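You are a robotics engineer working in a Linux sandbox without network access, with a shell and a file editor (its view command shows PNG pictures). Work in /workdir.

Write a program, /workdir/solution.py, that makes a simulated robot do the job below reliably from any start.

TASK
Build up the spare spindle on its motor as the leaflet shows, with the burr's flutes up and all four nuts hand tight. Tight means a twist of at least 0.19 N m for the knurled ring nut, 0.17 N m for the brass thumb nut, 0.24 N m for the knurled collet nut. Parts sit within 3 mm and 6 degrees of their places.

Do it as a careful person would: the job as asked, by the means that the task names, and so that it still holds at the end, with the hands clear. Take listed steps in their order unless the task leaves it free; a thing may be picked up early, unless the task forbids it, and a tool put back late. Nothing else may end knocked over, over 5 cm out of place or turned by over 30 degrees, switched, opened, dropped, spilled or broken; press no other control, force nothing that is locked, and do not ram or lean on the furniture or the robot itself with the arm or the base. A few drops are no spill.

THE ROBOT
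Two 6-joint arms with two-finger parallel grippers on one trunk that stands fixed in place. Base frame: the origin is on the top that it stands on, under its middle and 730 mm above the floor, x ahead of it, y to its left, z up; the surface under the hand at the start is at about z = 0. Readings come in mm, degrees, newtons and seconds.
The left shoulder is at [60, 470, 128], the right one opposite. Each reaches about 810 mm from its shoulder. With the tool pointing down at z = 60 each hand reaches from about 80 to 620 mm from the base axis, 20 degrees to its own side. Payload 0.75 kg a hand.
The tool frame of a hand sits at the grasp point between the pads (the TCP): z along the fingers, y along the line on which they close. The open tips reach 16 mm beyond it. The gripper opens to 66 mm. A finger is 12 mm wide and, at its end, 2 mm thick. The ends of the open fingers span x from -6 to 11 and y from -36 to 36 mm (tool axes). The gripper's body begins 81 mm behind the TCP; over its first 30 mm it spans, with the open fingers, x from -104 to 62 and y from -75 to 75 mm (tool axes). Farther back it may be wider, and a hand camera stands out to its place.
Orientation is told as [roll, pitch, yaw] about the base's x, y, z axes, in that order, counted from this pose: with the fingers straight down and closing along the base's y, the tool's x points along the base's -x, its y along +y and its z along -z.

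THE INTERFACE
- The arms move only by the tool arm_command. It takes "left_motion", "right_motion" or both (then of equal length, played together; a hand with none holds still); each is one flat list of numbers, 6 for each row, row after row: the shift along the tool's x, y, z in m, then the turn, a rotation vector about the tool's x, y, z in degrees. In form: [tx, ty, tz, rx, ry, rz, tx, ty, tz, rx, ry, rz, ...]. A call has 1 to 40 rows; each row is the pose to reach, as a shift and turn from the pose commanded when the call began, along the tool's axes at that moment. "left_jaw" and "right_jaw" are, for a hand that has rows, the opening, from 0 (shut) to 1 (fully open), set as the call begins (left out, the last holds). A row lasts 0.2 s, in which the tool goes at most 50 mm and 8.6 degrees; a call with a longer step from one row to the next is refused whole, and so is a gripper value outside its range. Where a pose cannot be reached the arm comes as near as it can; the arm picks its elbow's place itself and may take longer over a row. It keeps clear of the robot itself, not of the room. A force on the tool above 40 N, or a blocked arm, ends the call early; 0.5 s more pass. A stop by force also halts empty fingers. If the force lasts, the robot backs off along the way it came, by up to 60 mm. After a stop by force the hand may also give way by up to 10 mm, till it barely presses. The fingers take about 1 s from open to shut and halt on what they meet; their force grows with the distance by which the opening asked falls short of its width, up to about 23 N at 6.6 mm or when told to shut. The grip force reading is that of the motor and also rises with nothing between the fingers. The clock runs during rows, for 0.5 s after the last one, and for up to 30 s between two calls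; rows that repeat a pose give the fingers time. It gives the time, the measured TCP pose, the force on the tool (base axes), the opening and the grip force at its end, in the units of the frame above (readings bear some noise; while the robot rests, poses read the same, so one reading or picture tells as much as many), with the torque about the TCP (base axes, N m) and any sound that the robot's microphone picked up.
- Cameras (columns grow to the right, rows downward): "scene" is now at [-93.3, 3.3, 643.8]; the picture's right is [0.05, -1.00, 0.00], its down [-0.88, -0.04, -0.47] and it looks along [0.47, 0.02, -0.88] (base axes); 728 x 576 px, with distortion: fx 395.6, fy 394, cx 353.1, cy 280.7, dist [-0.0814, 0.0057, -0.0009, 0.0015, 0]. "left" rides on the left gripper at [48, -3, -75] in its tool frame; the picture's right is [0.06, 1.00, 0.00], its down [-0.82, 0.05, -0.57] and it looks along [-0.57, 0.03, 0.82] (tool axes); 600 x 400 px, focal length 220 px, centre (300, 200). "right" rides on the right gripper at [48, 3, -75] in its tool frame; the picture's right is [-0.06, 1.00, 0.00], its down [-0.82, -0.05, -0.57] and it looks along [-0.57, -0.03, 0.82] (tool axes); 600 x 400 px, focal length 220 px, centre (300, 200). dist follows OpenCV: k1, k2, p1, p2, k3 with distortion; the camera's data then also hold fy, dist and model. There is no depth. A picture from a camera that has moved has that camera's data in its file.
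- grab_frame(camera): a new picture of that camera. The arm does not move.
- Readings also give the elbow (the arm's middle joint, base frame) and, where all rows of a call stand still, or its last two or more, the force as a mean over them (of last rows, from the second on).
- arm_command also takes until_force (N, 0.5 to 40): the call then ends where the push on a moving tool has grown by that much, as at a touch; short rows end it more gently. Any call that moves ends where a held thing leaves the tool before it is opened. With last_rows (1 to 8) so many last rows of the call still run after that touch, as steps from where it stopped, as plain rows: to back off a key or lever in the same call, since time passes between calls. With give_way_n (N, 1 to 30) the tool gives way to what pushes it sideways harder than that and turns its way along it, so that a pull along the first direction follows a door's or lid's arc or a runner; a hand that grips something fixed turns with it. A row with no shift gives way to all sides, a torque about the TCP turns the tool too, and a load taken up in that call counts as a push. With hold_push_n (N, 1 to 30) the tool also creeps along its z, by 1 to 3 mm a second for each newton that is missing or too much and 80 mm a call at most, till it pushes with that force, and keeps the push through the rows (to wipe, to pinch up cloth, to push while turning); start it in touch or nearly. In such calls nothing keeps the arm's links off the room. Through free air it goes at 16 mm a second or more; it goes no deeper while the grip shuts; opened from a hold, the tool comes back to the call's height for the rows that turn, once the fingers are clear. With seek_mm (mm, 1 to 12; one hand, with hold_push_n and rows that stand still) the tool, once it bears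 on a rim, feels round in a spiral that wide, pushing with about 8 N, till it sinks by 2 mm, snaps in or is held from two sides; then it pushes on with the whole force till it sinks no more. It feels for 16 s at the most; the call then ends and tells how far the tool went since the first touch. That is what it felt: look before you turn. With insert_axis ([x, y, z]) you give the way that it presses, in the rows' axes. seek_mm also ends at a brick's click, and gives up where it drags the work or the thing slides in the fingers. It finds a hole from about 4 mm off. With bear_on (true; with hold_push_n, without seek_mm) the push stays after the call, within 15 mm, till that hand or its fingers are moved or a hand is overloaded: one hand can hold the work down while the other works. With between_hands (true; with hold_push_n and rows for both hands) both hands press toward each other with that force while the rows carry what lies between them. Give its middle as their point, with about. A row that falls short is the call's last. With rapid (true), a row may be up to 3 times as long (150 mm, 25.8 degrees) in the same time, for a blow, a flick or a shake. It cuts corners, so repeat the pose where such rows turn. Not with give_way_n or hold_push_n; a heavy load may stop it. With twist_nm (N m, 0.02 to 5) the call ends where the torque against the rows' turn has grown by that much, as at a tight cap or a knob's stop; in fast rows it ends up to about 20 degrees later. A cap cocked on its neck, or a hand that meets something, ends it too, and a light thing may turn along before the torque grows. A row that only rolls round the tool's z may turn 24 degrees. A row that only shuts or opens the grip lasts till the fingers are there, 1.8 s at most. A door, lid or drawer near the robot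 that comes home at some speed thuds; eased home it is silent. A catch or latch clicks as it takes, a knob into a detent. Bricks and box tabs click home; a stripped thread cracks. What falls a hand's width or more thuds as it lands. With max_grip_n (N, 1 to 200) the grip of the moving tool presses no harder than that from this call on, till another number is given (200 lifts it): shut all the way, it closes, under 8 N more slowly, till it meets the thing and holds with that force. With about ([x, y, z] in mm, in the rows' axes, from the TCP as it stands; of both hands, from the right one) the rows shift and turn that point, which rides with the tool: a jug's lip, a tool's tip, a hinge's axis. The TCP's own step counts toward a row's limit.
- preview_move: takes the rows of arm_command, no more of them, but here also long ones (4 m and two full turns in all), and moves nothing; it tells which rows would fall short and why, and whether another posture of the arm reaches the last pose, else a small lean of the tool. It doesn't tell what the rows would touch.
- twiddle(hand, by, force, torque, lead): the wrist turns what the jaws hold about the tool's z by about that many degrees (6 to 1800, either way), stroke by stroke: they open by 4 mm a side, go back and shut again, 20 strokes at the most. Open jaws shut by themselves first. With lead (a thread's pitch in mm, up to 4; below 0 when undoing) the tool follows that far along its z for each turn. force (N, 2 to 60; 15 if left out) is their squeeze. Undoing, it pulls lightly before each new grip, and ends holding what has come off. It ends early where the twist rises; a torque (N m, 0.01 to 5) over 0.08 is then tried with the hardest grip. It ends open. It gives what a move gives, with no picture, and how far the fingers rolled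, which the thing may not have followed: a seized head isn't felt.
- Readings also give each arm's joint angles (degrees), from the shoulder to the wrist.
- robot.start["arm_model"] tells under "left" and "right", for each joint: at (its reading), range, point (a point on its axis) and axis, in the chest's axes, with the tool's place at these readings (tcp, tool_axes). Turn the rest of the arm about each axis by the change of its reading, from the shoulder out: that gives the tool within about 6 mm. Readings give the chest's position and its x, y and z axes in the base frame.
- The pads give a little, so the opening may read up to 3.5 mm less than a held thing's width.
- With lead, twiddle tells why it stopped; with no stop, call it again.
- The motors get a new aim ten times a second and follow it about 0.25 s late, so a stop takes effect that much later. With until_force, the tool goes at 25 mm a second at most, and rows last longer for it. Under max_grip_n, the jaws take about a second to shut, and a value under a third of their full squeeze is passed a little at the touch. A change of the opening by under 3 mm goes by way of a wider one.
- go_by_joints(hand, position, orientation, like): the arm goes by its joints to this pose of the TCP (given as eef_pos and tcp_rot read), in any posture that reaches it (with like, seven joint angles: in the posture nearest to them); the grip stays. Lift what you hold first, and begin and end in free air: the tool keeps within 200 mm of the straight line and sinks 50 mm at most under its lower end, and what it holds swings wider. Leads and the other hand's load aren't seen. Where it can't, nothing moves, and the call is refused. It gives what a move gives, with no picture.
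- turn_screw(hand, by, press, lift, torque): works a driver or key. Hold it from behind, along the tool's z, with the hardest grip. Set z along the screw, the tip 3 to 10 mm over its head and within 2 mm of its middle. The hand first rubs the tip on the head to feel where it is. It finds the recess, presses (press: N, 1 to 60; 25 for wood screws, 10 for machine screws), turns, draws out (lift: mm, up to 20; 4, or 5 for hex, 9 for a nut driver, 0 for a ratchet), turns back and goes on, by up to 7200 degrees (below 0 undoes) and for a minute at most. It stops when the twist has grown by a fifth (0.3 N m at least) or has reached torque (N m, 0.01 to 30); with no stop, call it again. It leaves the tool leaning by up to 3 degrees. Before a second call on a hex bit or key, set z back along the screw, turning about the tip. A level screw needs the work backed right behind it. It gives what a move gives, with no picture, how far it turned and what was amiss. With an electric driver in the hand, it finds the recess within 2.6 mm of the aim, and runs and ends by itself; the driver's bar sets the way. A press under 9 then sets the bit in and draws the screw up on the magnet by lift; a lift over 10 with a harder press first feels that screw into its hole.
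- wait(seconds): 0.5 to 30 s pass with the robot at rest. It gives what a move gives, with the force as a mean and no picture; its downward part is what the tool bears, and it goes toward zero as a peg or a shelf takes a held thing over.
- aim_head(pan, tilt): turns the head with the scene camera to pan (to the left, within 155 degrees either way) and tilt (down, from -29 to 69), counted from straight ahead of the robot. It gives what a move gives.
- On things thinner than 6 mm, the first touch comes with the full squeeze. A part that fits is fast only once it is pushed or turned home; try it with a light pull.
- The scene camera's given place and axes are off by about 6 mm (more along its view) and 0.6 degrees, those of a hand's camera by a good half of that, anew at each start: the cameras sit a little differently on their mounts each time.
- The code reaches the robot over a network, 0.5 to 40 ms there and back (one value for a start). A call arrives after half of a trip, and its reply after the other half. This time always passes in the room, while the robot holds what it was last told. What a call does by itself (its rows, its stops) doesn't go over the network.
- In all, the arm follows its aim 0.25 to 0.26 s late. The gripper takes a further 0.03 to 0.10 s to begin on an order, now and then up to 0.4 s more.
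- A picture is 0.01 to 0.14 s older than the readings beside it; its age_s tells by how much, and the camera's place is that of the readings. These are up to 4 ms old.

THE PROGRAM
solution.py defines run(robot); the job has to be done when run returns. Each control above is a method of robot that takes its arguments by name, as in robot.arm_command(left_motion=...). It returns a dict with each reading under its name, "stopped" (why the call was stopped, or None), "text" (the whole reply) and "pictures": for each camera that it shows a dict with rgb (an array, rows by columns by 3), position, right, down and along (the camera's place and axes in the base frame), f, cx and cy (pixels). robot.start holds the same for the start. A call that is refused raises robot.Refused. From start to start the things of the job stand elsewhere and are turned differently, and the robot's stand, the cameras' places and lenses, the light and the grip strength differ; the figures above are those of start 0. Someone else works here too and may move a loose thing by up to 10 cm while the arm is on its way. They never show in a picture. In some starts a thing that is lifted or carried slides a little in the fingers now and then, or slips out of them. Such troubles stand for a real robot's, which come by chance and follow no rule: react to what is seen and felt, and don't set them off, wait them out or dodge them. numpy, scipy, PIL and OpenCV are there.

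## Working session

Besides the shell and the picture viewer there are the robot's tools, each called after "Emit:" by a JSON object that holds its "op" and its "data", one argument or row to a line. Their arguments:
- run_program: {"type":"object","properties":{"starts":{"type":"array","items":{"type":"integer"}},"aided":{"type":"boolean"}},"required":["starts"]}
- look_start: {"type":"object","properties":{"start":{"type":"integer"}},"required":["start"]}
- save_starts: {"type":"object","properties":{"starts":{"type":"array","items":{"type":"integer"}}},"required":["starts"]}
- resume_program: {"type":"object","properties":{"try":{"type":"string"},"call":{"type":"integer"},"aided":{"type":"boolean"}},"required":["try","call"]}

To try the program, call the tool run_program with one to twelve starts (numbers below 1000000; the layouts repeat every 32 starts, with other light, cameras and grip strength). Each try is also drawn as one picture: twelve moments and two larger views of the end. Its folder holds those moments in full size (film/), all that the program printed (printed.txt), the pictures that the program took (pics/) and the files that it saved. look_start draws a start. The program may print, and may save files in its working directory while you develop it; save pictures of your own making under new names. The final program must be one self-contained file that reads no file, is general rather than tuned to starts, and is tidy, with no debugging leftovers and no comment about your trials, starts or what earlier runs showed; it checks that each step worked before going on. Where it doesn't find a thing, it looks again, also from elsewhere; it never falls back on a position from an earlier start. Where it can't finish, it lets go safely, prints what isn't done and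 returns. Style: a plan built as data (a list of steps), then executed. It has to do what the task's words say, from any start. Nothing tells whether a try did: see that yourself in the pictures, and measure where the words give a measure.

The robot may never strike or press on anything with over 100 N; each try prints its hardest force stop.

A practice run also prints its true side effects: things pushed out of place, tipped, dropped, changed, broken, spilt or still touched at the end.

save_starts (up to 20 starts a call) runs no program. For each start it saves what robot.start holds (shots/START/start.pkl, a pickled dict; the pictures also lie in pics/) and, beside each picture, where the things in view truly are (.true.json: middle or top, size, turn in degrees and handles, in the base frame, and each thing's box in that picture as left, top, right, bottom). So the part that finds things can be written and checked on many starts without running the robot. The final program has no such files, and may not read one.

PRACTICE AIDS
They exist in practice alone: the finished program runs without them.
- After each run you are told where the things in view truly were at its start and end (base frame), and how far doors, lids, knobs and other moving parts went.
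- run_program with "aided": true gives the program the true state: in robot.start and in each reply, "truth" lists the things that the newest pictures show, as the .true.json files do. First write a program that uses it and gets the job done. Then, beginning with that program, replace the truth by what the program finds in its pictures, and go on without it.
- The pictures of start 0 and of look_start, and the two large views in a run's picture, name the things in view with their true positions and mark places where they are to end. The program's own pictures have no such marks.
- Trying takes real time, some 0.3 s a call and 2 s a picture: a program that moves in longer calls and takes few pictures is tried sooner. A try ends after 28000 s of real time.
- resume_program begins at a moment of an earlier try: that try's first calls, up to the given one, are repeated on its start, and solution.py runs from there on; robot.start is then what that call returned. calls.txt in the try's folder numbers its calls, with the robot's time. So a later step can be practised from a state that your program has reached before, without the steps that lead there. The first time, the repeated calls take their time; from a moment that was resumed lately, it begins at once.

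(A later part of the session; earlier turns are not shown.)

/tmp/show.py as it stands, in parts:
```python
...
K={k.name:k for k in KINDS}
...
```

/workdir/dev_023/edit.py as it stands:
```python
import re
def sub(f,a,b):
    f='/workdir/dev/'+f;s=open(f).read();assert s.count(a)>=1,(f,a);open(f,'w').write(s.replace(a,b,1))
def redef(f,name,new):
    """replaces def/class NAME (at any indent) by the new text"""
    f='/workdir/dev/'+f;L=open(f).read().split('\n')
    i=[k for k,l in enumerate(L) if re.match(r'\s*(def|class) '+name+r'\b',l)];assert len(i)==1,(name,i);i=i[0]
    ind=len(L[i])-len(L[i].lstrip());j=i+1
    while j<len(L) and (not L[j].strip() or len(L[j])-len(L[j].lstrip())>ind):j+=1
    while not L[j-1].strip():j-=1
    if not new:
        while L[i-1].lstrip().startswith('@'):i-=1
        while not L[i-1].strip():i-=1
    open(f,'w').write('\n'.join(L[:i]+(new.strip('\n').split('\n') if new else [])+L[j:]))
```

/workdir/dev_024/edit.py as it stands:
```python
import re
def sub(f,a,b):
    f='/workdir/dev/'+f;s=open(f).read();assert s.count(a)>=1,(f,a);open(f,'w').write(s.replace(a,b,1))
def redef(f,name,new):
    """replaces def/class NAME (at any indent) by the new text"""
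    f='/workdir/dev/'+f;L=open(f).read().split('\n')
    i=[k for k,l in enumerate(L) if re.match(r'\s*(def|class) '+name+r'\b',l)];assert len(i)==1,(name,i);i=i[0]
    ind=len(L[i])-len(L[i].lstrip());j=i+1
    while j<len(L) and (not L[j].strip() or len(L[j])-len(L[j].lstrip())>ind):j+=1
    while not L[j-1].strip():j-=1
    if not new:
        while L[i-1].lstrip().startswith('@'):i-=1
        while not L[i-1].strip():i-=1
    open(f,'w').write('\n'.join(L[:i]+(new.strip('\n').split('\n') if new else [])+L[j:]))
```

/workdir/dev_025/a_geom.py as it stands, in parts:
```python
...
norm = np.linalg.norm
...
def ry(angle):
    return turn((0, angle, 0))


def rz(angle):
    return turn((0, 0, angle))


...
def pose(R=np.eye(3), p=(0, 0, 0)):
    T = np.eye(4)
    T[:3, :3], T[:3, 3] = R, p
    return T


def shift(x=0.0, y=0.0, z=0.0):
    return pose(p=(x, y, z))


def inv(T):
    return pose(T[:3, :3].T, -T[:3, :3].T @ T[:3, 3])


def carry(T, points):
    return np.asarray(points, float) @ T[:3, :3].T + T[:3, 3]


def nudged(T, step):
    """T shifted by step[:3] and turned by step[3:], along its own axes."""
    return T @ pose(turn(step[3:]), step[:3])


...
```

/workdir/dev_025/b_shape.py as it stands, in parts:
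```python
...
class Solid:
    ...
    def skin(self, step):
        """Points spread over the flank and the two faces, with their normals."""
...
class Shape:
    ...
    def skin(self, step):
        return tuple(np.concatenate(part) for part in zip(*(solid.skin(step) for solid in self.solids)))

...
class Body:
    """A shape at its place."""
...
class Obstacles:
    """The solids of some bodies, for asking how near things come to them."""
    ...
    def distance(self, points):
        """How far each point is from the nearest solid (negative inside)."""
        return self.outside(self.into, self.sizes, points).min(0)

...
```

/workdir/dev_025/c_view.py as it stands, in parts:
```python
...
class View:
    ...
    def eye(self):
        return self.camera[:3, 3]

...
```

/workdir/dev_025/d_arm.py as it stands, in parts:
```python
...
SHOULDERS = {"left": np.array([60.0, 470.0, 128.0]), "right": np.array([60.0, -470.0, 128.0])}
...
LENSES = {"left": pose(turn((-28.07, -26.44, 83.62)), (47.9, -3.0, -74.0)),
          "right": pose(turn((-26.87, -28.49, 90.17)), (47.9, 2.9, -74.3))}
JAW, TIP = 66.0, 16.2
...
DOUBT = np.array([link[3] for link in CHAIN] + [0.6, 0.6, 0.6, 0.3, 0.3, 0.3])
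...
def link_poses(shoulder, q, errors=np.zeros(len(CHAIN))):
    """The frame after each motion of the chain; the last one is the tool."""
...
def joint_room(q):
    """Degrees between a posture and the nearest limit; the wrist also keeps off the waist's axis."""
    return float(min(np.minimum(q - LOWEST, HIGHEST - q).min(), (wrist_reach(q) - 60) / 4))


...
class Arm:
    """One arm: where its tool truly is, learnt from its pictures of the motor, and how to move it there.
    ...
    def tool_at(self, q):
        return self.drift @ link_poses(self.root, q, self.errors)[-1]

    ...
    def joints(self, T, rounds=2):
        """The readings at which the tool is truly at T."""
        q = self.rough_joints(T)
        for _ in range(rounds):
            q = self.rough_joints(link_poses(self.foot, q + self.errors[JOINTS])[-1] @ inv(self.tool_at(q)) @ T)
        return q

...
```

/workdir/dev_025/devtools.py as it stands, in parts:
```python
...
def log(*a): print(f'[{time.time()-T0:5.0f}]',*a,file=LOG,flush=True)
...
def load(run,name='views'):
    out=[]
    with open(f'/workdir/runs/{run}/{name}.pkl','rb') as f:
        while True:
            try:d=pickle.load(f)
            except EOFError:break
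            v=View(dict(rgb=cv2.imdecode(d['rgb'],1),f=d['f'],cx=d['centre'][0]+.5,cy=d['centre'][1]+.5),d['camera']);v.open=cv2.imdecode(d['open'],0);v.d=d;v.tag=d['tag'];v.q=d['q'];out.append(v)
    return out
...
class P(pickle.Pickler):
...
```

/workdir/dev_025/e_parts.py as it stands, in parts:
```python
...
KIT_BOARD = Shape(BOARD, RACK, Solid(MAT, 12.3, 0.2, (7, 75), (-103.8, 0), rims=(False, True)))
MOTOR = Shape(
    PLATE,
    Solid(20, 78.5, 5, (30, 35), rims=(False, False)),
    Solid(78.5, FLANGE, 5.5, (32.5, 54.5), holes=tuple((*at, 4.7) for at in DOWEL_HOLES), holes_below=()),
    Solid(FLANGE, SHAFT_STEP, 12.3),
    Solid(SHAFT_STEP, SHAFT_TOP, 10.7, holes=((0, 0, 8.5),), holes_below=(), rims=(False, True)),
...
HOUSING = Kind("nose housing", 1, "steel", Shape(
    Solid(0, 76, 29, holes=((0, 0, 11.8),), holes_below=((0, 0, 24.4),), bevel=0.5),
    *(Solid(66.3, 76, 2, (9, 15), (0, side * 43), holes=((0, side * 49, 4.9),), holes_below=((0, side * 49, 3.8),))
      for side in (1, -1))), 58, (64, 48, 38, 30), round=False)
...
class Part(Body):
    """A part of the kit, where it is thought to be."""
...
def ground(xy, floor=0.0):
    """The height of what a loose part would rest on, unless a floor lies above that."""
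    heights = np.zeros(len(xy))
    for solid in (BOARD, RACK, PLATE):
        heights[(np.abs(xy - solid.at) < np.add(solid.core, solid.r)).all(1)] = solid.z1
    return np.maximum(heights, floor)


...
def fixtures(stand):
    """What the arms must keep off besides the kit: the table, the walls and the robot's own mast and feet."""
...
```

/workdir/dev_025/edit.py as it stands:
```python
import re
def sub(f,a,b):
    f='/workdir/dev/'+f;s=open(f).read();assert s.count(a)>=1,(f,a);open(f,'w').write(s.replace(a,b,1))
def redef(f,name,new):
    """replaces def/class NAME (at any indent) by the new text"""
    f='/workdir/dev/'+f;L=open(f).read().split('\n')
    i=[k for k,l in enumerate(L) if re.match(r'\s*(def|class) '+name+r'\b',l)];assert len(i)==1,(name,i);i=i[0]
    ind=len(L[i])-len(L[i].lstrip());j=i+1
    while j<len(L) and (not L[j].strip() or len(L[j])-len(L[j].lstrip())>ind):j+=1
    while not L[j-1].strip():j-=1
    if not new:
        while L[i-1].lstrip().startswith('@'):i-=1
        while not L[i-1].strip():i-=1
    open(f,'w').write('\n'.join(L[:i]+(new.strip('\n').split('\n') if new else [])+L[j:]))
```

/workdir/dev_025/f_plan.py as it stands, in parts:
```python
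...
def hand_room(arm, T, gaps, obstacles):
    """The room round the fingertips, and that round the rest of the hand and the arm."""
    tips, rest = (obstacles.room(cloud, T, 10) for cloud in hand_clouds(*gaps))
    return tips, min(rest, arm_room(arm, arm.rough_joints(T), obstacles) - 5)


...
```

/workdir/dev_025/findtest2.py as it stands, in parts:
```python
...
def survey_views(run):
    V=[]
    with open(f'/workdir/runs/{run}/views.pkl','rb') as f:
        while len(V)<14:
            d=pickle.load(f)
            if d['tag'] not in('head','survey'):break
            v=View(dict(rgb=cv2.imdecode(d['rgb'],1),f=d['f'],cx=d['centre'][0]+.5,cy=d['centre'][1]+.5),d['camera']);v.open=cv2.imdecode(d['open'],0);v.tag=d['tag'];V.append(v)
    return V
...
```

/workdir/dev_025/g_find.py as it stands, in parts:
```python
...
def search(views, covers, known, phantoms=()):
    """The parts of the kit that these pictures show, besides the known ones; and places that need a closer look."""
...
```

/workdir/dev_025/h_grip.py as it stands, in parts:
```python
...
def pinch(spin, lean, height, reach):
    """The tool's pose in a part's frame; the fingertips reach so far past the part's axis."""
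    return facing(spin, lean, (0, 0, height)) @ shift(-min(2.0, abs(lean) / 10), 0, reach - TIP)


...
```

View /tmp/m.png

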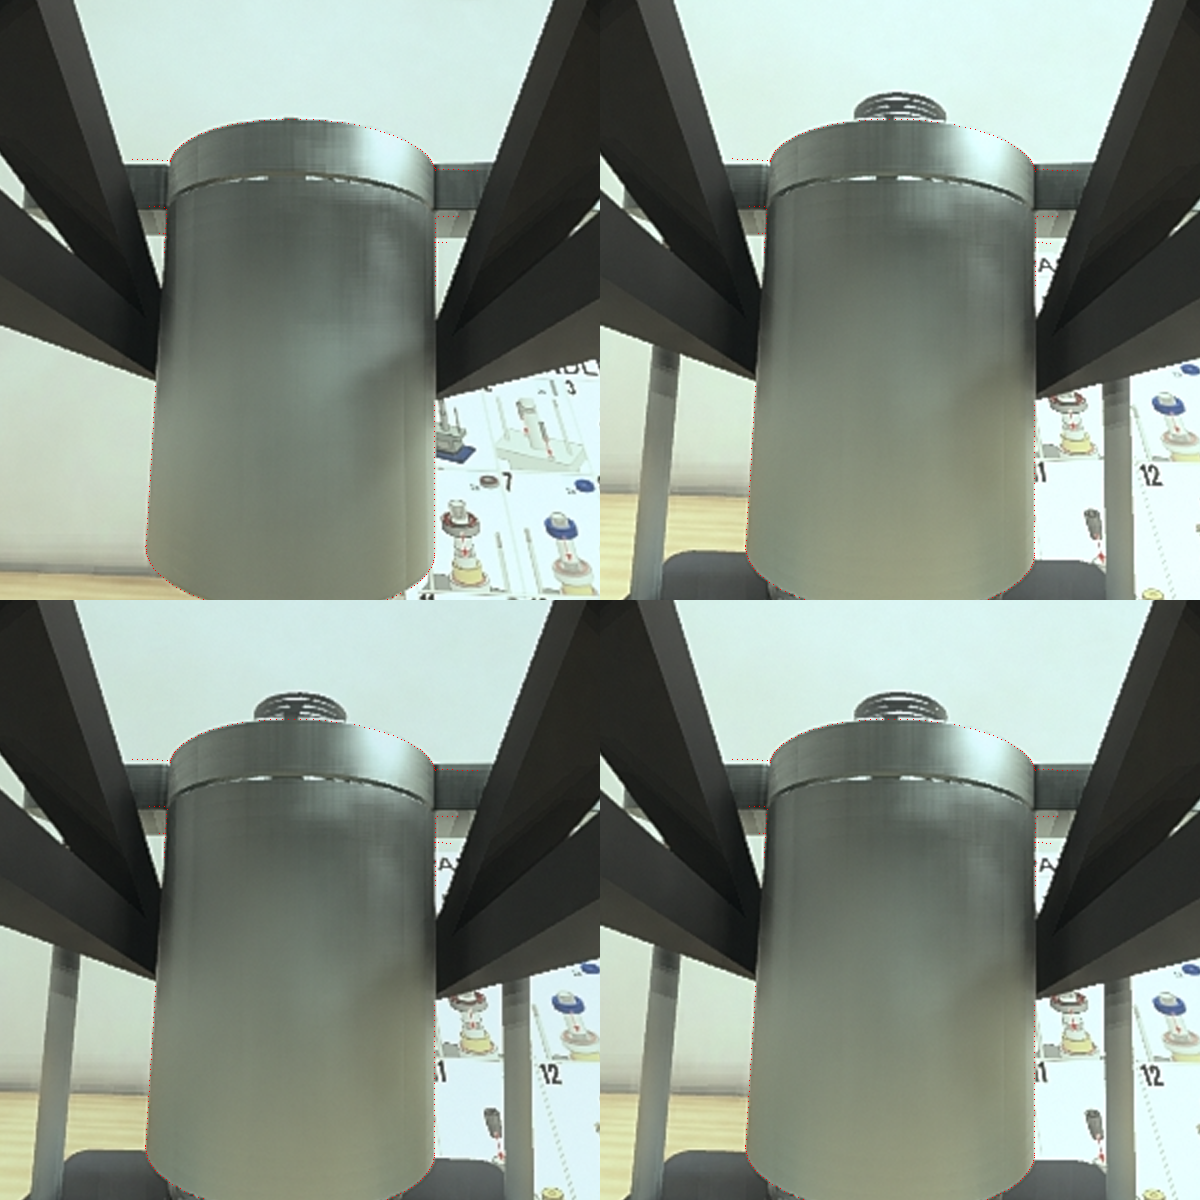

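```bash
cd /workdir; export OPENBLAS_NUM_THREADS=1; sed -n 1,25p dev/plantest.py; cat > /tmp/w173.py <<'E'
import sys;sys.path.insert(0,'/tmp')
from show import *
def fake(hand,stand,errors=None):
    a=Arm.__new__(Arm);a.hand=hand;a.shoulder=pose(p=SHOULDERS[hand]);a.root=a.foot=stand@a.shoulder;a.errors=np.zeros(len(DOUBT));a.drift=np.eye(4);a.load=None;a.gap=66;a.lens=LENSES[hand];return a
if __name__=='__main__':
    stand=shift(-240,-30);arm=fake('left',stand)
    H=Part(HOUSING,pose(rz(121+90),(57,180,12)))
    hold=inv(pinch(0,70,30,6));
    q=np.array([-28.5,49.7,80.1,-40.9,118.5,145.6]);T=arm.tool_at(q);print(T[:3].round(2))
    V=load('025_start173');v=[v for v in V if v.tag=='hand' and 'housing' in v.d['bodies'][0][0]][1];Tt=v.d['tool'];Hh=v.d['bodies'][0][1];print(Tt[:3].round(2),Hh[:3].round(2),v.q)
    T=shift(z=-13.4)@Tt;H=Part(HOUSING,shift(z=-13.4)@Hh)
    arm.root=arm.foot=Tt@inv(link_poses(np.eye(4),v.q)[-1]);print(arm.joints(T))
    B=[Body(MOTOR,np.eye(4)),Body(KIT_BOARD,np.eye(4))]+fixtures(stand)+[H];O=Obstacles(B);gap=66
    needs=np.minimum(hand_room(arm,T,(gap,),O),3)-.5;print(needs)
    for length,slant,lean in itertools.product((50,35),(0,20,-20,45,-45,70,-70,90,-90),(0,15,-15,-30)):
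        move=np.r_[ry(-slant)@(0,0,-length),0,-lean,0];P=[nudged(T,move*s) for s in (0.08,0.16,0.3,0.45,0.6,0.8,1.0)]
        jr=min(joint_room(arm.joints(p,1)) for p in P[4::2])
        if jr>-1.5:print(length,slant,lean,round(jr,1),round(min(hand_room(arm,P[-1],(JAW,),O))/8-1,1),round(min((hand_room(arm,p,(gap,),O)-needs).min() for p in P),1))
E
timeout 200 python /tmp/w173.py
```

```text
import os,sys;sys.path.insert(0,'/workdir/dev');os.chdir('/tmp')
from devtools import *
from truth import things
def fake(s):
    L,m=things(s);stand=shift(-m[0],-m[1]);arms=[]
    for h in HANDS:
        a=Arm.__new__(Arm);a.hand=h;a.root=a.foot=stand@pose(p=SHOULDERS[h]);a.errors=np.zeros(len(DOUBT));a.drift=np.eye(4);a.gap=66;a.lens=LENSES[h];a.load=None;a.refuses=lambda T,a=a:norm((a.root-T)[:2,3])<150;a.q=RESTS[h];arms.append(a)
    f=f'/workdir/dev/layouts/{s}.pkl';K={k.name:k for k in KINDS}
    if not os.path.exists(f):
        st=pickle.load(open(f'/workdir/shots/{s}/start.pkl','rb'));p=st['pictures']['scene'];v=View(p,camera_of(p));v.camera=inv(find_motor(v))@v.camera
        foot=find_leaflet(v);P=[]
        for t in L:
            k=K.get(t['name']);xy=t['p'][:2]
            if not k:continue
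            if t['tilt']<3 or t['tilt']>177:R=rz(t['yaw']+90)@ry(t['tilt'])
            elif t['tilt']<80:R=tipped(downhill(xy,k.shape.radius+5) or 0,t['tilt'])@rz(t['yaw']+90)
            else:R=locate(k,[v],xy,3,[]).T[:3,:3];R=tipped(heading(R[:,2]),k.lying)@rz(heading(R[:,2]))
            T=rested(k.shape,R,xy) if k is not BURR else shift(*BURR_HOLE,MAT)
            if 3<t['tilt']<80:T[2,3]+=t['p'][2]-carry(T,k.shape.middle)[2]
            P.append((k.name,T))
        os.makedirs('/workdir/dev/layouts',exist_ok=True);pickle.dump((foot,P),open(f,'wb'))
    foot,P=pickle.load(open(f,'rb'))
    return stand,arms,[Part(K[n],T) for n,T in P],[Body(SHEET,foot@SHEET_LEAN),Body(SHEET_FOOT,foot)]
if __name__=='__main__':
  for s in map(int,sys.argv[1:]):
[[  0.19   0.14  -0.97  63.94]
 [  0.09  -0.99  -0.13 176.8 ]
 [ -0.98  -0.06  -0.2   43.32]]
[[  0.19   0.08  -0.98  66.62]
 [  0.05  -1.    -0.07 180.97]
 [ -0.98  -0.04  -0.2   59.65]] [[ -0.88   0.47   0.    57.71]
 [ -0.47  -0.88  -0.01 181.05]
 [ -0.    -0.01   1.    25.  ]] [-29.05  48.28  79.46 -40.41 120.68 144.5 ]
[-29.    49.94  79.18 -39.85 119.64 145.56]
[ 2.5  -1.22]
50 0 -15 2.6 0.2 0.9
50 0 -30 9.2 0.2 1.0
50 20 -15 3.4 0.2 1.0
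50 20 -30 10.2 0.1 1.0
50 -20 -15 2.3 0.2 0.9
50 -20 -30 8.7 0.2 0.9
50 45 -15 5.2 -1.7 -8.4
50 45 -30 12.1 -1.7 -8.5
50 -45 -15 2.8 -1.6 -6.9
50 -45 -30 9.0 -1.5 -6.8
50 70 0 0.3 -3.5 -18.7
50 70 -15 7.4 -3.5 -18.7
50 70 -30 14.4 -2.8 -17.1
50 -70 -15 4.1 -1.6 -7.3
50 -70 -30 10.2 -1.6 -7.3
50 90 0 2.6 -3.5 -18.7
50 90 -15 9.2 -3.5 -21.0
50 90 -30 16.2 -3.4 -22.0
50 -90 0 -1.3 -1.6 -7.3
50 -90 -15 5.5 -1.6 -7.2
50 -90 -30 11.6 -1.6 -7.2
35 0 -15 4.1 0.2 1.0
35 0 -30 10.7 0.2 1.1
35 20 -15 4.7 0.2 1.1
35 20 -30 11.4 0.2 1.1
35 -20 -15 3.9 -0.2 0.9
35 -20 -30 10.3 -0.5 0.9
35 45 -15 6.0 -1.1 -3.4
35 45 -30 12.8 -1.4 -5.8
35 -45 -15 4.2 -1.5 -6.8
35 -45 -30 10.5 -1.6 -7.0
35 70 0 0.7 -3.5 -18.8
35 70 -15 7.5 -1.9 -8.5
35 70 -30 14.3 -1.7 -8.3
35 -70 -15 5.1 -1.6 -7.2
35 -70 -30 11.3 -1.6 -7.3
35 90 0 2.3 -3.5 -18.7
35 90 -15 8.7 -2.5 -10.8
35 90 -30 15.6 -1.8 -8.7
35 -90 0 -0.4 -1.6 -7.3
35 -90 -15 6.2 -1.6 -6.7
35 -90 -30 12.3 -1.6 -6.3
```

```bash
cd /workdir; export OPENBLAS_NUM_THREADS=1; python - <<'E'
import sys;sys.path.insert(0,'/workdir/dev')
from edit import *
redef('f_plan.py','way_out','''
def way_out(arm, T, gap, bodies):
    """A pose to which the open hand can back straight away from T, with room there to open it fully; else T itself."""
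    obstacles, best = Obstacles(bodies), (-4.0, T)
    needs = np.minimum(hand_room(arm, T, (gap,), obstacles), 3) - 0.5
    options = itertools.product((50, 75, 35), (0, 20, -20, 45, -45, 70, -70, 90), (0, 15, 30, -15, -30))
    for length, slant, lean in sorted(options, key=lambda v: abs(v[0] - 55) + abs(v[1]) + max(1.5 * v[2], -4 * v[2])):
        move = np.r_[ry(-slant) @ (0, 0, -length), 0, -lean, 0]
        poses = [nudged(T, move * share) for share in (0.08, 0.16, 0.3, 0.45, 0.6, 0.8, 1.0)]
        if min(joint_room(arm.joints(P, 1)) for P in poses[4::2]) > 0:
            merit = min(min(hand_room(arm, poses[-1], (JAW,), obstacles)) / 8 - 1,
                        min((hand_room(arm, P, (gap,), obstacles) - needs).min() for P in poses))
            if merit >= 0:
                return poses[-1]
            best = max(best, (merit, poses[-1]), key=lambda entry: entry[0])
    return best[1]
''')
E
cat > /tmp/prop.py <<'E'
import sys,glob,re;sys.path.insert(0,'/tmp')
from show import *
B=Obstacles([Body(MOTOR,np.eye(4)),Body(KIT_BOARD,np.eye(4)),fixtures(np.eye(4))[0]])
for r in sorted(glob.glob('/workdir/runs/02[01345]_start*')):
    L=[l for l in open(r+'/log.txt') if re.search(r'\]\s+inspect ',l)];D=[]
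    with open(r+'/views.pkl','rb') as f:
        while True:
            try:d=pickle.load(f)
            except Exception:break
            if d['tag']=='inspect':D.append(d['bodies'][0])
    for i,(l,(n,T)) in enumerate(zip(L,D)):
        last=i+1==len(D) or D[i+1][0]!=n or norm(D[i+1][1][:3,3]-T[:3,3])>40
        m=re.search(r'\] (\d+) False (\S+) (\S+) TRUE \[(.*?)\] tilt (\d+)',l)
        if m and (last or 'dowel' in n):
            P=carry(T,K[n].shape.skin(1.5)[0]);g=B.distance(P);low=P[:,2].min();up=P[:,2]>low+3
            over=(ground(P[:,:2])>ground(P[:,:2]).min());vg=(P[:,2]-ground(P[:,:2]))[over].min() if over.any() else 99
            print(r[14:].replace('_start','.'),n[-8:],m[1],'true',m[5],m[2],m[3],'low %.1f up %.1f over %.1f'%(g[~up].min(),g[up].min(),vg))
E
timeout 500 python /tmp/prop.py
```

```text
020.101 humb nut 55 true 53 0.77 56 low 0.0 up 1.2 over 99.0
020.101 ing burr 0 true 0 0.71 40 low -3.1 up -6.1 over 99.0
020.107 el dowel 51 true 0 0.9 22 low -2.8 up 0.2 over -2.8
020.107 el dowel 51 true 0 0.64 20 low -3.8 up -0.8 over -3.8
020.107 el dowel 14 true 0 0.44 8 low -2.1 up -4.0 over 99.0
020.107 d shield 9 true 9 0.66 320 low -0.1 up 0.3 over 0.3
020.107  housing 15 true 20 0.64 174 low -2.2 up -2.9 over -3.6
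020.107 humb nut 5 true 0 0.77 60 low -0.3 up 2.4 over -0.3
020.107 ing burr 0 true 0 0.77 48 low -2.5 up -5.4 over 99.0
020.108  bearing 17 true 17 0.82 319 low -1.4 up -0.5 over -0.9
020.108 ring nut 32 true 32 0.65 104 low -0.2 up -0.2 over -0.6
020.108 humb nut 53 true 52 0.76 65 low -0.3 up 1.2 over 99.0
020.108 g collet 51 true 0 0.24 -17 low -3.4 up -0.3 over 99.0
020.108 ing burr 1 true 0 0.83 53 low -2.2 up -5.6 over 99.0
020.113 d shield 9 true 9 0.83 327 low 0.6 up -0.1 over -0.1
020.113  bearing 20 true 20 0.85 343 low -0.8 up -0.4 over -0.5
020.113 humb nut 47 true 45 0.86 87 low 0.7 up 1.7 over 99.0
020.113 ust ring 31 true 32 0.82 144 low -0.5 up -0.5 over -0.9
020.113 ing burr 1 true 0 0.84 55 low -2.6 up -5.5 over 99.0
020.117  bearing 17 true 18 0.83 329 low -0.3 up -0.2 over -0.2
020.117 ing burr 1 true 0 0.8 48 low -2.9 up -5.9 over 99.0
020.120 el dowel 80 true 90 0.73 20 low 1.2 up 4.0 over 99.0
020.120 d shield 10 true 10 0.77 295 low 0.0 up 0.1 over 0.1
020.120  bearing 25 true 25 0.81 323 low -0.4 up 0.1 over 0.3
020.120 ring nut 31 true 31 0.74 137 low 0.8 up 0.8 over 1.2
020.120 ing burr 1 true 0 0.78 50 low -2.4 up -5.4 over 99.0
020.122 el dowel 61 true 90 0.64 20 low 0.7 up 3.7 over 99.0
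020.122 el dowel 72 true 90 0.51 22 low 0.4 up 3.6 over 99.0
020.122 el dowel 68 true 90 0.5 18 low -4.8 up -1.8 over 99.0
020.16 el dowel 30 true 27 0.77 39 low 0.8 up 2.2 over 4.4
020.16 d shield 7 true 7 0.77 305 low 1.1 up 0.9 over 0.9
020.16 ing burr 1 true 0 0.79 49 low -2.4 up -5.4 over 99.0
020.20 d shield 6 true 6 0.92 353 low 0.4 up -0.2 over -0.3
020.20  bearing 16 true 16 0.88 368 low -0.3 up 0.3 over 0.3
020.20 ing burr 1 true 0 0.83 56 low -2.4 up -5.4 over 99.0
020.23 el dowel 73 true 90 0.75 21 low -0.8 up 2.3 over 99.0
020.23 el dowel 77 true 90 0.6 21 low -0.7 up 2.3 over 99.0
020.23 el dowel 54 true 180 0.59 7 low -4.2 up -1.1 over 99.0
020.23 el dowel 35 true 180 0.38 3 low 5.8 up 6.9 over 99.0
020.23 el dowel 34 true 180 0.37 3 low 5.1 up 6.4 over 99.0
020.23 el dowel 50 true 180 0.48 3 low 3.0 up 6.0 over 99.0
020.23 el dowel 45 true 180 0.32 -2 low -5.5 up -2.4 over 99.0
020.23 d shield 8 true 8 0.89 340 low 0.1 up 0.2 over 0.3
020.23 ust ring 32 true 33 0.78 134 low -0.2 up -0.0 over -0.4
020.23 ing burr 1 true 0 0.72 44 low -2.4 up -5.4 over 99.0
020.28 s spacer 28 true 28 0.71 120 low -1.2 up -0.4 over -0.8
020.28 ust ring 34 true 33 0.69 105 low 0.1 up 0.8 over 1.2
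020.28 ing burr 1 true 0 0.83 56 low -3.6 up -5.7 over 99.0
020.8 el dowel 68 true 0 0.64 8 low 1.7 up 4.7 over 1.7
020.8 el dowel 59 true 0 0.67 17 low -3.6 up -0.5 over -3.6
021.122 el dowel 30 true 90 0.36 1 low 10.2 up 13.3 over 99.0
021.122 el dowel 31 true 0 0.5 7 low -4.1 up -2.4 over 99.0
021.122 ing burr 0 true 0 0.76 48 low -2.4 up -5.4 over 99.0
021.28 s spacer 28 true 28 0.66 117 low -1.1 up -0.4 over -0.5
021.28 ust ring 33 true 33 0.56 119 low -0.5 up 0.3 over 0.4
021.28 ing burr 1 true 0 0.82 56 low -2.5 up -5.4 over 99.0
021.35 d shield 7 true 7 0.9 360 low -0.2 up -0.1 over -0.1
021.35 g collet 9 true 0 0.64 52 low -1.3 up 1.7 over 99.0
021.35 ing burr 1 true 0 0.83 57 low -2.2 up -5.6 over 99.0
021.38 el dowel 39 true 0 0.92 27 low -4.5 up -1.5 over 99.0
021.38 s spacer 26 true 27 0.78 149 low 0.7 up 0.3 over 0.3
021.38  bearing 22 true 23 0.91 395 low -1.1 up -0.7 over -0.9
021.38 ring nut 21 true 20 0.75 154 low 0.4 up 0.8 over 0.8
021.38 ing burr 0 true 0 0.81 56 low -2.5 up -5.4 over 99.0
021.39 el dowel 38 true 0 0.94 33 low 0.2 up 3.3 over 0.2
021.39 d shield 8 true 9 0.69 253 low 0.1 up -0.7 over -0.8
021.39  bearing 18 true 17 0.76 284 low -0.6 up -0.2 over -0.2
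021.39 ing burr 0 true 0 0.77 48 low -2.4 up -5.4 over 99.0
021.47 d shield 11 true 11 0.81 343 low -0.0 up -0.3 over -0.3
021.47 ust ring 8 true 0 0.68 116 low 0.3 up 3.3 over 99.0
021.47 ing burr 1 true 0 0.83 57 low -2.5 up -5.5 over 99.0
021.54 el dowel 9 true 0 0.87 26 low 3.0 up 2.4 over 17.7
021.54  bearing 17 true 18 0.85 349 low -0.5 up -0.4 over -0.6
021.54 ing burr 1 true 0 0.83 57 low -2.5 up -5.5 over 99.0
021.57 d shield 8 true 8 0.69 361 low 0.3 up 0.2 over 0.2
021.57  bearing 22 true 22 0.87 365 low 0.3 up 0.8 over 0.9
021.57  bearing 28 true 27 0.83 336 low -0.6 up 0.5 over 0.8
021.57 ing burr 1 true 0 0.75 47 low -2.4 up -5.4 over 99.0
021.63 humb nut 46 true 45 0.8 89 low 0.3 up 1.0 over 99.0
021.63 ust ring 31 true 31 0.83 166 low -0.0 up 0.4 over 0.8
021.63 ing burr 1 true 0 0.85 60 low -2.7 up -5.7 over 99.0
021.8 ing burr 1 true 0 0.84 54 low -2.6 up -5.6 over 99.0
021.8 humb nut 3 true 0 0.8 79 low -1.9 up 1.2 over 99.0
021.8 ing burr 1 true 0 0.79 51 low -2.7 up -5.6 over 99.0
023.100 el dowel 34 true 0 0.69 17 low 2.9 up 4.3 over 3.6
023.100 d shield 6 true 6 0.78 309 low 0.9 up -0.1 over -0.1
023.100  bearing 1 true 0 0.86 289 low -1.4 up 1.6 over -1.4
023.105 d shield 8 true 7 0.74 293 low 0.2 up 0.3 over 0.4
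023.105 ing burr 0 true 0 0.81 53 low -2.2 up -5.6 over 99.0
023.33 d shield 7 true 8 0.86 377 low 0.6 up -0.3 over -0.3
023.33 ing burr 1 true 0 0.84 59 low -2.3 up -5.5 over 99.0
023.45 d shield 8 true 8 0.65 214 low 0.6 up -0.1 over -0.1
023.45 ing burr 0 true 0 0.88 62 low -2.7 up -5.7 over 99.0
023.46 el dowel 71 true 90 0.85 27 low 0.3 up 3.0 over 99.0
023.46 el dowel 76 true 90 0.5 41 low -0.5 up 2.6 over 99.0
023.46 el dowel 50 true 0 0.93 32 low -1.0 up 1.3 over -1.8
023.46 d shield 7 true 6 0.74 278 low -0.5 up -0.4 over -0.4
023.46 d shield 6 true 6 0.71 277 low 0.4 up 0.6 over 0.7
023.46  bearing 17 true 17 0.76 285 low 0.1 up 0.4 over 0.5
023.46 ust ring 26 true 22 0.65 109 low -0.5 up 1.5 over 1.7
023.46 ing burr 1 true 0 0.79 49 low -3.2 up -6.1 over 99.0
023.51 d shield 6 true 6 0.82 344 low -0.5 up -0.1 over -0.1
023.51  housing 4 true 0 0.75 222 low -3.2 up -0.2 over 55.6
023.51 ing burr 1 true 0 0.74 44 low -2.2 up -5.6 over 99.0
023.62 ust ring 33 true 33 0.67 107 low 0.1 up -0.2 over -0.5
023.62 ing burr 0 true 0 0.81 52 low -2.4 up -5.4 over 99.0
023.74 d shield 8 true 8 0.85 331 low -0.4 up 0.2 over 0.2
023.74 ing burr 1 true 0 0.82 55 low -2.5 up -5.5 over 99.0
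023.96 s spacer 5 true 0 0.57 130 low -2.5 up 0.5 over 99.0
023.96 ust ring 5 true 0 0.49 85 low -1.2 up 1.8 over 99.0
023.96 ing burr 1 true 0 0.82 55 low -2.4 up -5.4 over 99.0
023.98 s spacer 27 true 27 0.71 127 low -0.3 up 0.3 over 0.3
023.98 ing burr 1 true 0 0.85 60 low -2.4 up -5.4 over 99.0
024.100 el dowel 48 true 0 0.84 22 low 1.9 up 3.2 over 3.6
024.100 d shield 5 true 6 0.64 210 low 0.2 up -1.9 over -2.1
024.100 humb nut 5 true 0 0.78 83 low -0.7 up 2.3 over -0.8
024.100 ust ring 24 true 25 0.61 135 low 0.2 up 0.3 over 0.6
024.100 ing burr 0 true 0 0.66 37 low -3.4 up -5.9 over 99.0
024.137 d shield 8 true 7 0.7 261 low -0.2 up -0.0 over -0.0
024.137 ing burr 0 true 0 0.88 61 low -2.7 up -5.7 over 99.0
024.140  bearing 17 true 17 0.81 318 low -0.0 up 0.4 over 0.6
024.140 ring nut 32 true 32 0.88 197 low 0.4 up 0.6 over 0.7
024.140 humb nut 53 true 52 0.86 104 low 0.2 up 1.7 over 99.0
024.140 ing burr 1 true 0 0.87 61 low -2.6 up -5.6 over 99.0
024.144 el dowel 15 true 27 0.74 20 low 2.1 up 1.8 over 8.8
024.144 el dowel 27 true 27 0.7 37 low -0.1 up 1.6 over 3.8
024.144 d shield 7 true 7 0.71 278 low 1.7 up 0.9 over 0.9
024.144 ing burr 1 true 0 0.78 49 low -2.4 up -5.4 over 99.0
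024.146 d shield 9 true 10 0.82 347 low 0.4 up -0.5 over -0.5
024.146 ing burr 1 true 0 0.82 58 low -2.4 up -5.4 over 99.0
024.148 d shield 6 true 6 0.88 341 low 0.1 up -0.4 over -0.4
024.148  bearing 17 true 16 0.83 341 low -0.5 up 0.5 over 0.5
024.148 ing burr 1 true 0 0.82 59 low -2.4 up -5.4 over 99.0
024.151 el dowel 75 true 90 0.8 26 low 3.8 up -0.5 over -0.8
024.151 el dowel 73 true 90 0.67 39 low -0.1 up 2.3 over 99.0
024.151 el dowel 72 true 90 0.84 30 low -0.0 up 2.5 over 99.0
024.151 el dowel 74 true 90 0.74 43 low -0.5 up 2.6 over 99.0
024.151 el dowel 71 true 90 0.77 27 low 2.7 up 0.6 over 99.0
024.151 el dowel 71 true 90 0.72 46 low -0.0 up 2.8 over 99.0
024.151 d shield 8 true 8 0.91 354 low 0.1 up 0.4 over 0.4
024.151 ust ring 32 true 33 0.87 179 low 0.3 up 0.3 over 0.8
024.151 ing burr 1 true 0 0.84 59 low -2.4 up -5.4 over 99.0
024.152 el dowel 67 true 90 0.77 24 low -0.5 up 2.6 over 99.0
024.152 el dowel 68 true 90 0.69 18 low -2.8 up 0.3 over 99.0
024.152 d shield 10 true 10 0.81 345 low 0.1 up -0.2 over -0.2
024.152  bearing 25 true 25 0.88 370 low -0.5 up 0.3 over 0.3
024.152 ring nut 32 true 31 0.64 113 low -0.7 up -0.2 over -0.4
024.152 ing burr 1 true 0 0.78 48 low -2.2 up -5.6 over 99.0
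024.155 ing burr 1 true 0 0.84 56 low -2.7 up -5.7 over 99.0
024.157 s spacer 20 true 22 0.7 128 low -1.7 up -0.5 over -2.5
024.157 ing burr 1 true 0 0.82 55 low -2.6 up -5.6 over 99.0
025.163 d shield 6 true 7 0.76 277 low 2.7 up 1.4 over 1.4
025.163 g collet 3 true 0 0.73 54 low -2.4 up 0.6 over 99.0
025.163 ing burr 1 true 0 0.81 54 low -2.7 up -5.7 over 99.0
025.173 d shield 8 true 8 0.74 277 low -0.2 up -0.1 over -0.1
025.173  housing 82 true 83 0.75 243 low -0.0 up 0.8 over 1.1
025.173 ing burr 0 true 0 0.85 58 low -2.8 up -5.7 over 99.0
025.174 el dowel 67 true 90 0.88 28 low 2.1 up 2.3 over 99.0
025.174 el dowel 72 true 90 0.76 36 low 1.3 up 1.9 over 99.0
025.174 el dowel 70 true 90 0.85 26 low 3.1 up 1.6 over 99.0
025.174 d shield 7 true 6 0.51 182 low -1.3 up 0.1 over 0.1
025.174  bearing 17 true 17 0.8 313 low -0.4 up -0.1 over -0.1
025.174 ust ring 21 true 22 0.65 158 low 1.1 up 0.8 over 0.8
025.174 ing burr 1 true 0 0.76 47 low -2.4 up -5.4 over 99.0
025.175 el dowel 69 true 90 0.84 29 low 2.2 up 1.3 over 99.0
025.175 d shield 11 true 11 0.82 349 low 0.1 up -0.2 over -0.2
025.175  bearing 21 true 159 0.81 322 low -1.2 up -0.5 over -0.6
025.175 humb nut 5 true 0 0.84 81 low -0.1 up 2.8 over -0.1
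025.175 ust ring 9 true 0 0.66 112 low 0.6 up 3.6 over 99.0
025.175 ing burr 1 true 0 0.82 56 low -2.6 up -5.6 over 99.0
025.181  bearing 17 true 18 0.88 366 low -0.5 up -0.3 over -0.3
025.181 ing burr 1 true 0 0.75 49 low -3.1 up -6.1 over 99.0
025.184 el dowel 74 true 90 0.65 22 low -0.8 up 2.2 over 99.0
025.184 d shield 10 true 10 0.68 250 low 0.0 up -0.3 over -0.4
025.184  bearing 24 true 25 0.68 235 low -0.3 up 0.2 over 0.2
025.184 ring nut 31 true 31 0.69 128 low 0.2 up 0.4 over 0.5
025.184 ing burr 1 true 0 0.79 49 low -2.2 up -5.6 over 99.0
025.186 el dowel 55 true 90 0.79 18 low -2.0 up 1.0 over 99.0
025.186 el dowel 76 true 90 0.74 30 low 0.2 up 2.3 over 99.0
025.186 ing burr 0 true 0 0.84 52 low -2.9 up -5.8 over 99.0
025.187 ing burr 1 true 0 0.88 62 low -2.7 up -5.7 over 99.0
025.188 s spacer 28 true 28 0.79 162 low -0.9 up -0.1 over -0.1
025.188 ust ring 30 true 33 0.69 123 low -0.2 up -0.6 over -0.9
025.188 ing burr 1 true 0 0.84 59 low -2.4 up -5.4 over 99.0
025.191 humb nut 47 true 45 0.78 82 low 0.4 up 1.2 over 99.0
025.191 ust ring 31 true 31 0.81 156 low -0.4 up 0.1 over 0.1
025.191 ing burr 1 true 0 0.82 58 low -2.7 up -5.7 over 99.0
```

```bash
cd /workdir; ls; wc -l dev/*.py | tail -30; cat dev/edit.py
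```

```text
__pycache__
dev
dev_016
dev_018
dev_020
dev_021
dev_023
dev_024
dev_025
log.txt
mont.py
pics
runs
shots
solution.py
start0
tab.py
tab2.py
   101 dev/a_geom.py
   224 dev/b_shape.py
    17 dev/build.py
   187 dev/c_view.py
   384 dev/d_arm.py
    10 dev/data.py
    90 dev/devtools.py
   115 dev/e_parts.py
    14 dev/edit.py
    70 dev/exp_seq.py
   147 dev/f_plan.py
    20 dev/findtest.py
    26 dev/findtest2.py
    15 dev/fittest.py
   272 dev/g_find.py
   225 dev/h_grip.py
   273 dev/i_bench.py
   418 dev/j_work.py
    45 dev/k_main.py
    77 dev/kin0.py
    28 dev/mreplay.py
    48 dev/plantest.py
    17 dev/replay.py
    22 dev/resid.py
    51 dev/shapefit.py
     8 dev/truth.py
    21 dev/why.py
  2925 total
import re
def sub(f,a,b):
    f='/workdir/dev/'+f;s=open(f).read();assert s.count(a)>=1,(f,a);open(f,'w').write(s.replace(a,b,1))
def redef(f,name,new):
    """replaces def/class NAME (at any indent) by the new text"""
    f='/workdir/dev/'+f;L=open(f).read().split('\n')
    i=[k for k,l in enumerate(L) if re.match(r'\s*(def|class) '+name+r'\b',l)];assert len(i)==1,(name,i);i=i[0]
    ind=len(L[i])-len(L[i].lstrip());j=i+1
    while j<len(L) and (not L[j].strip() or len(L[j])-len(L[j].lstrip())>ind):j+=1
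    while not L[j-1].strip():j-=1
    if not new:
        while L[i-1].lstrip().startswith('@'):i-=1
        while not L[i-1].strip():i-=1
    open(f,'w').write('\n'.join(L[:i]+(new.strip('\n').split('\n') if new else [])+L[j:]))
```

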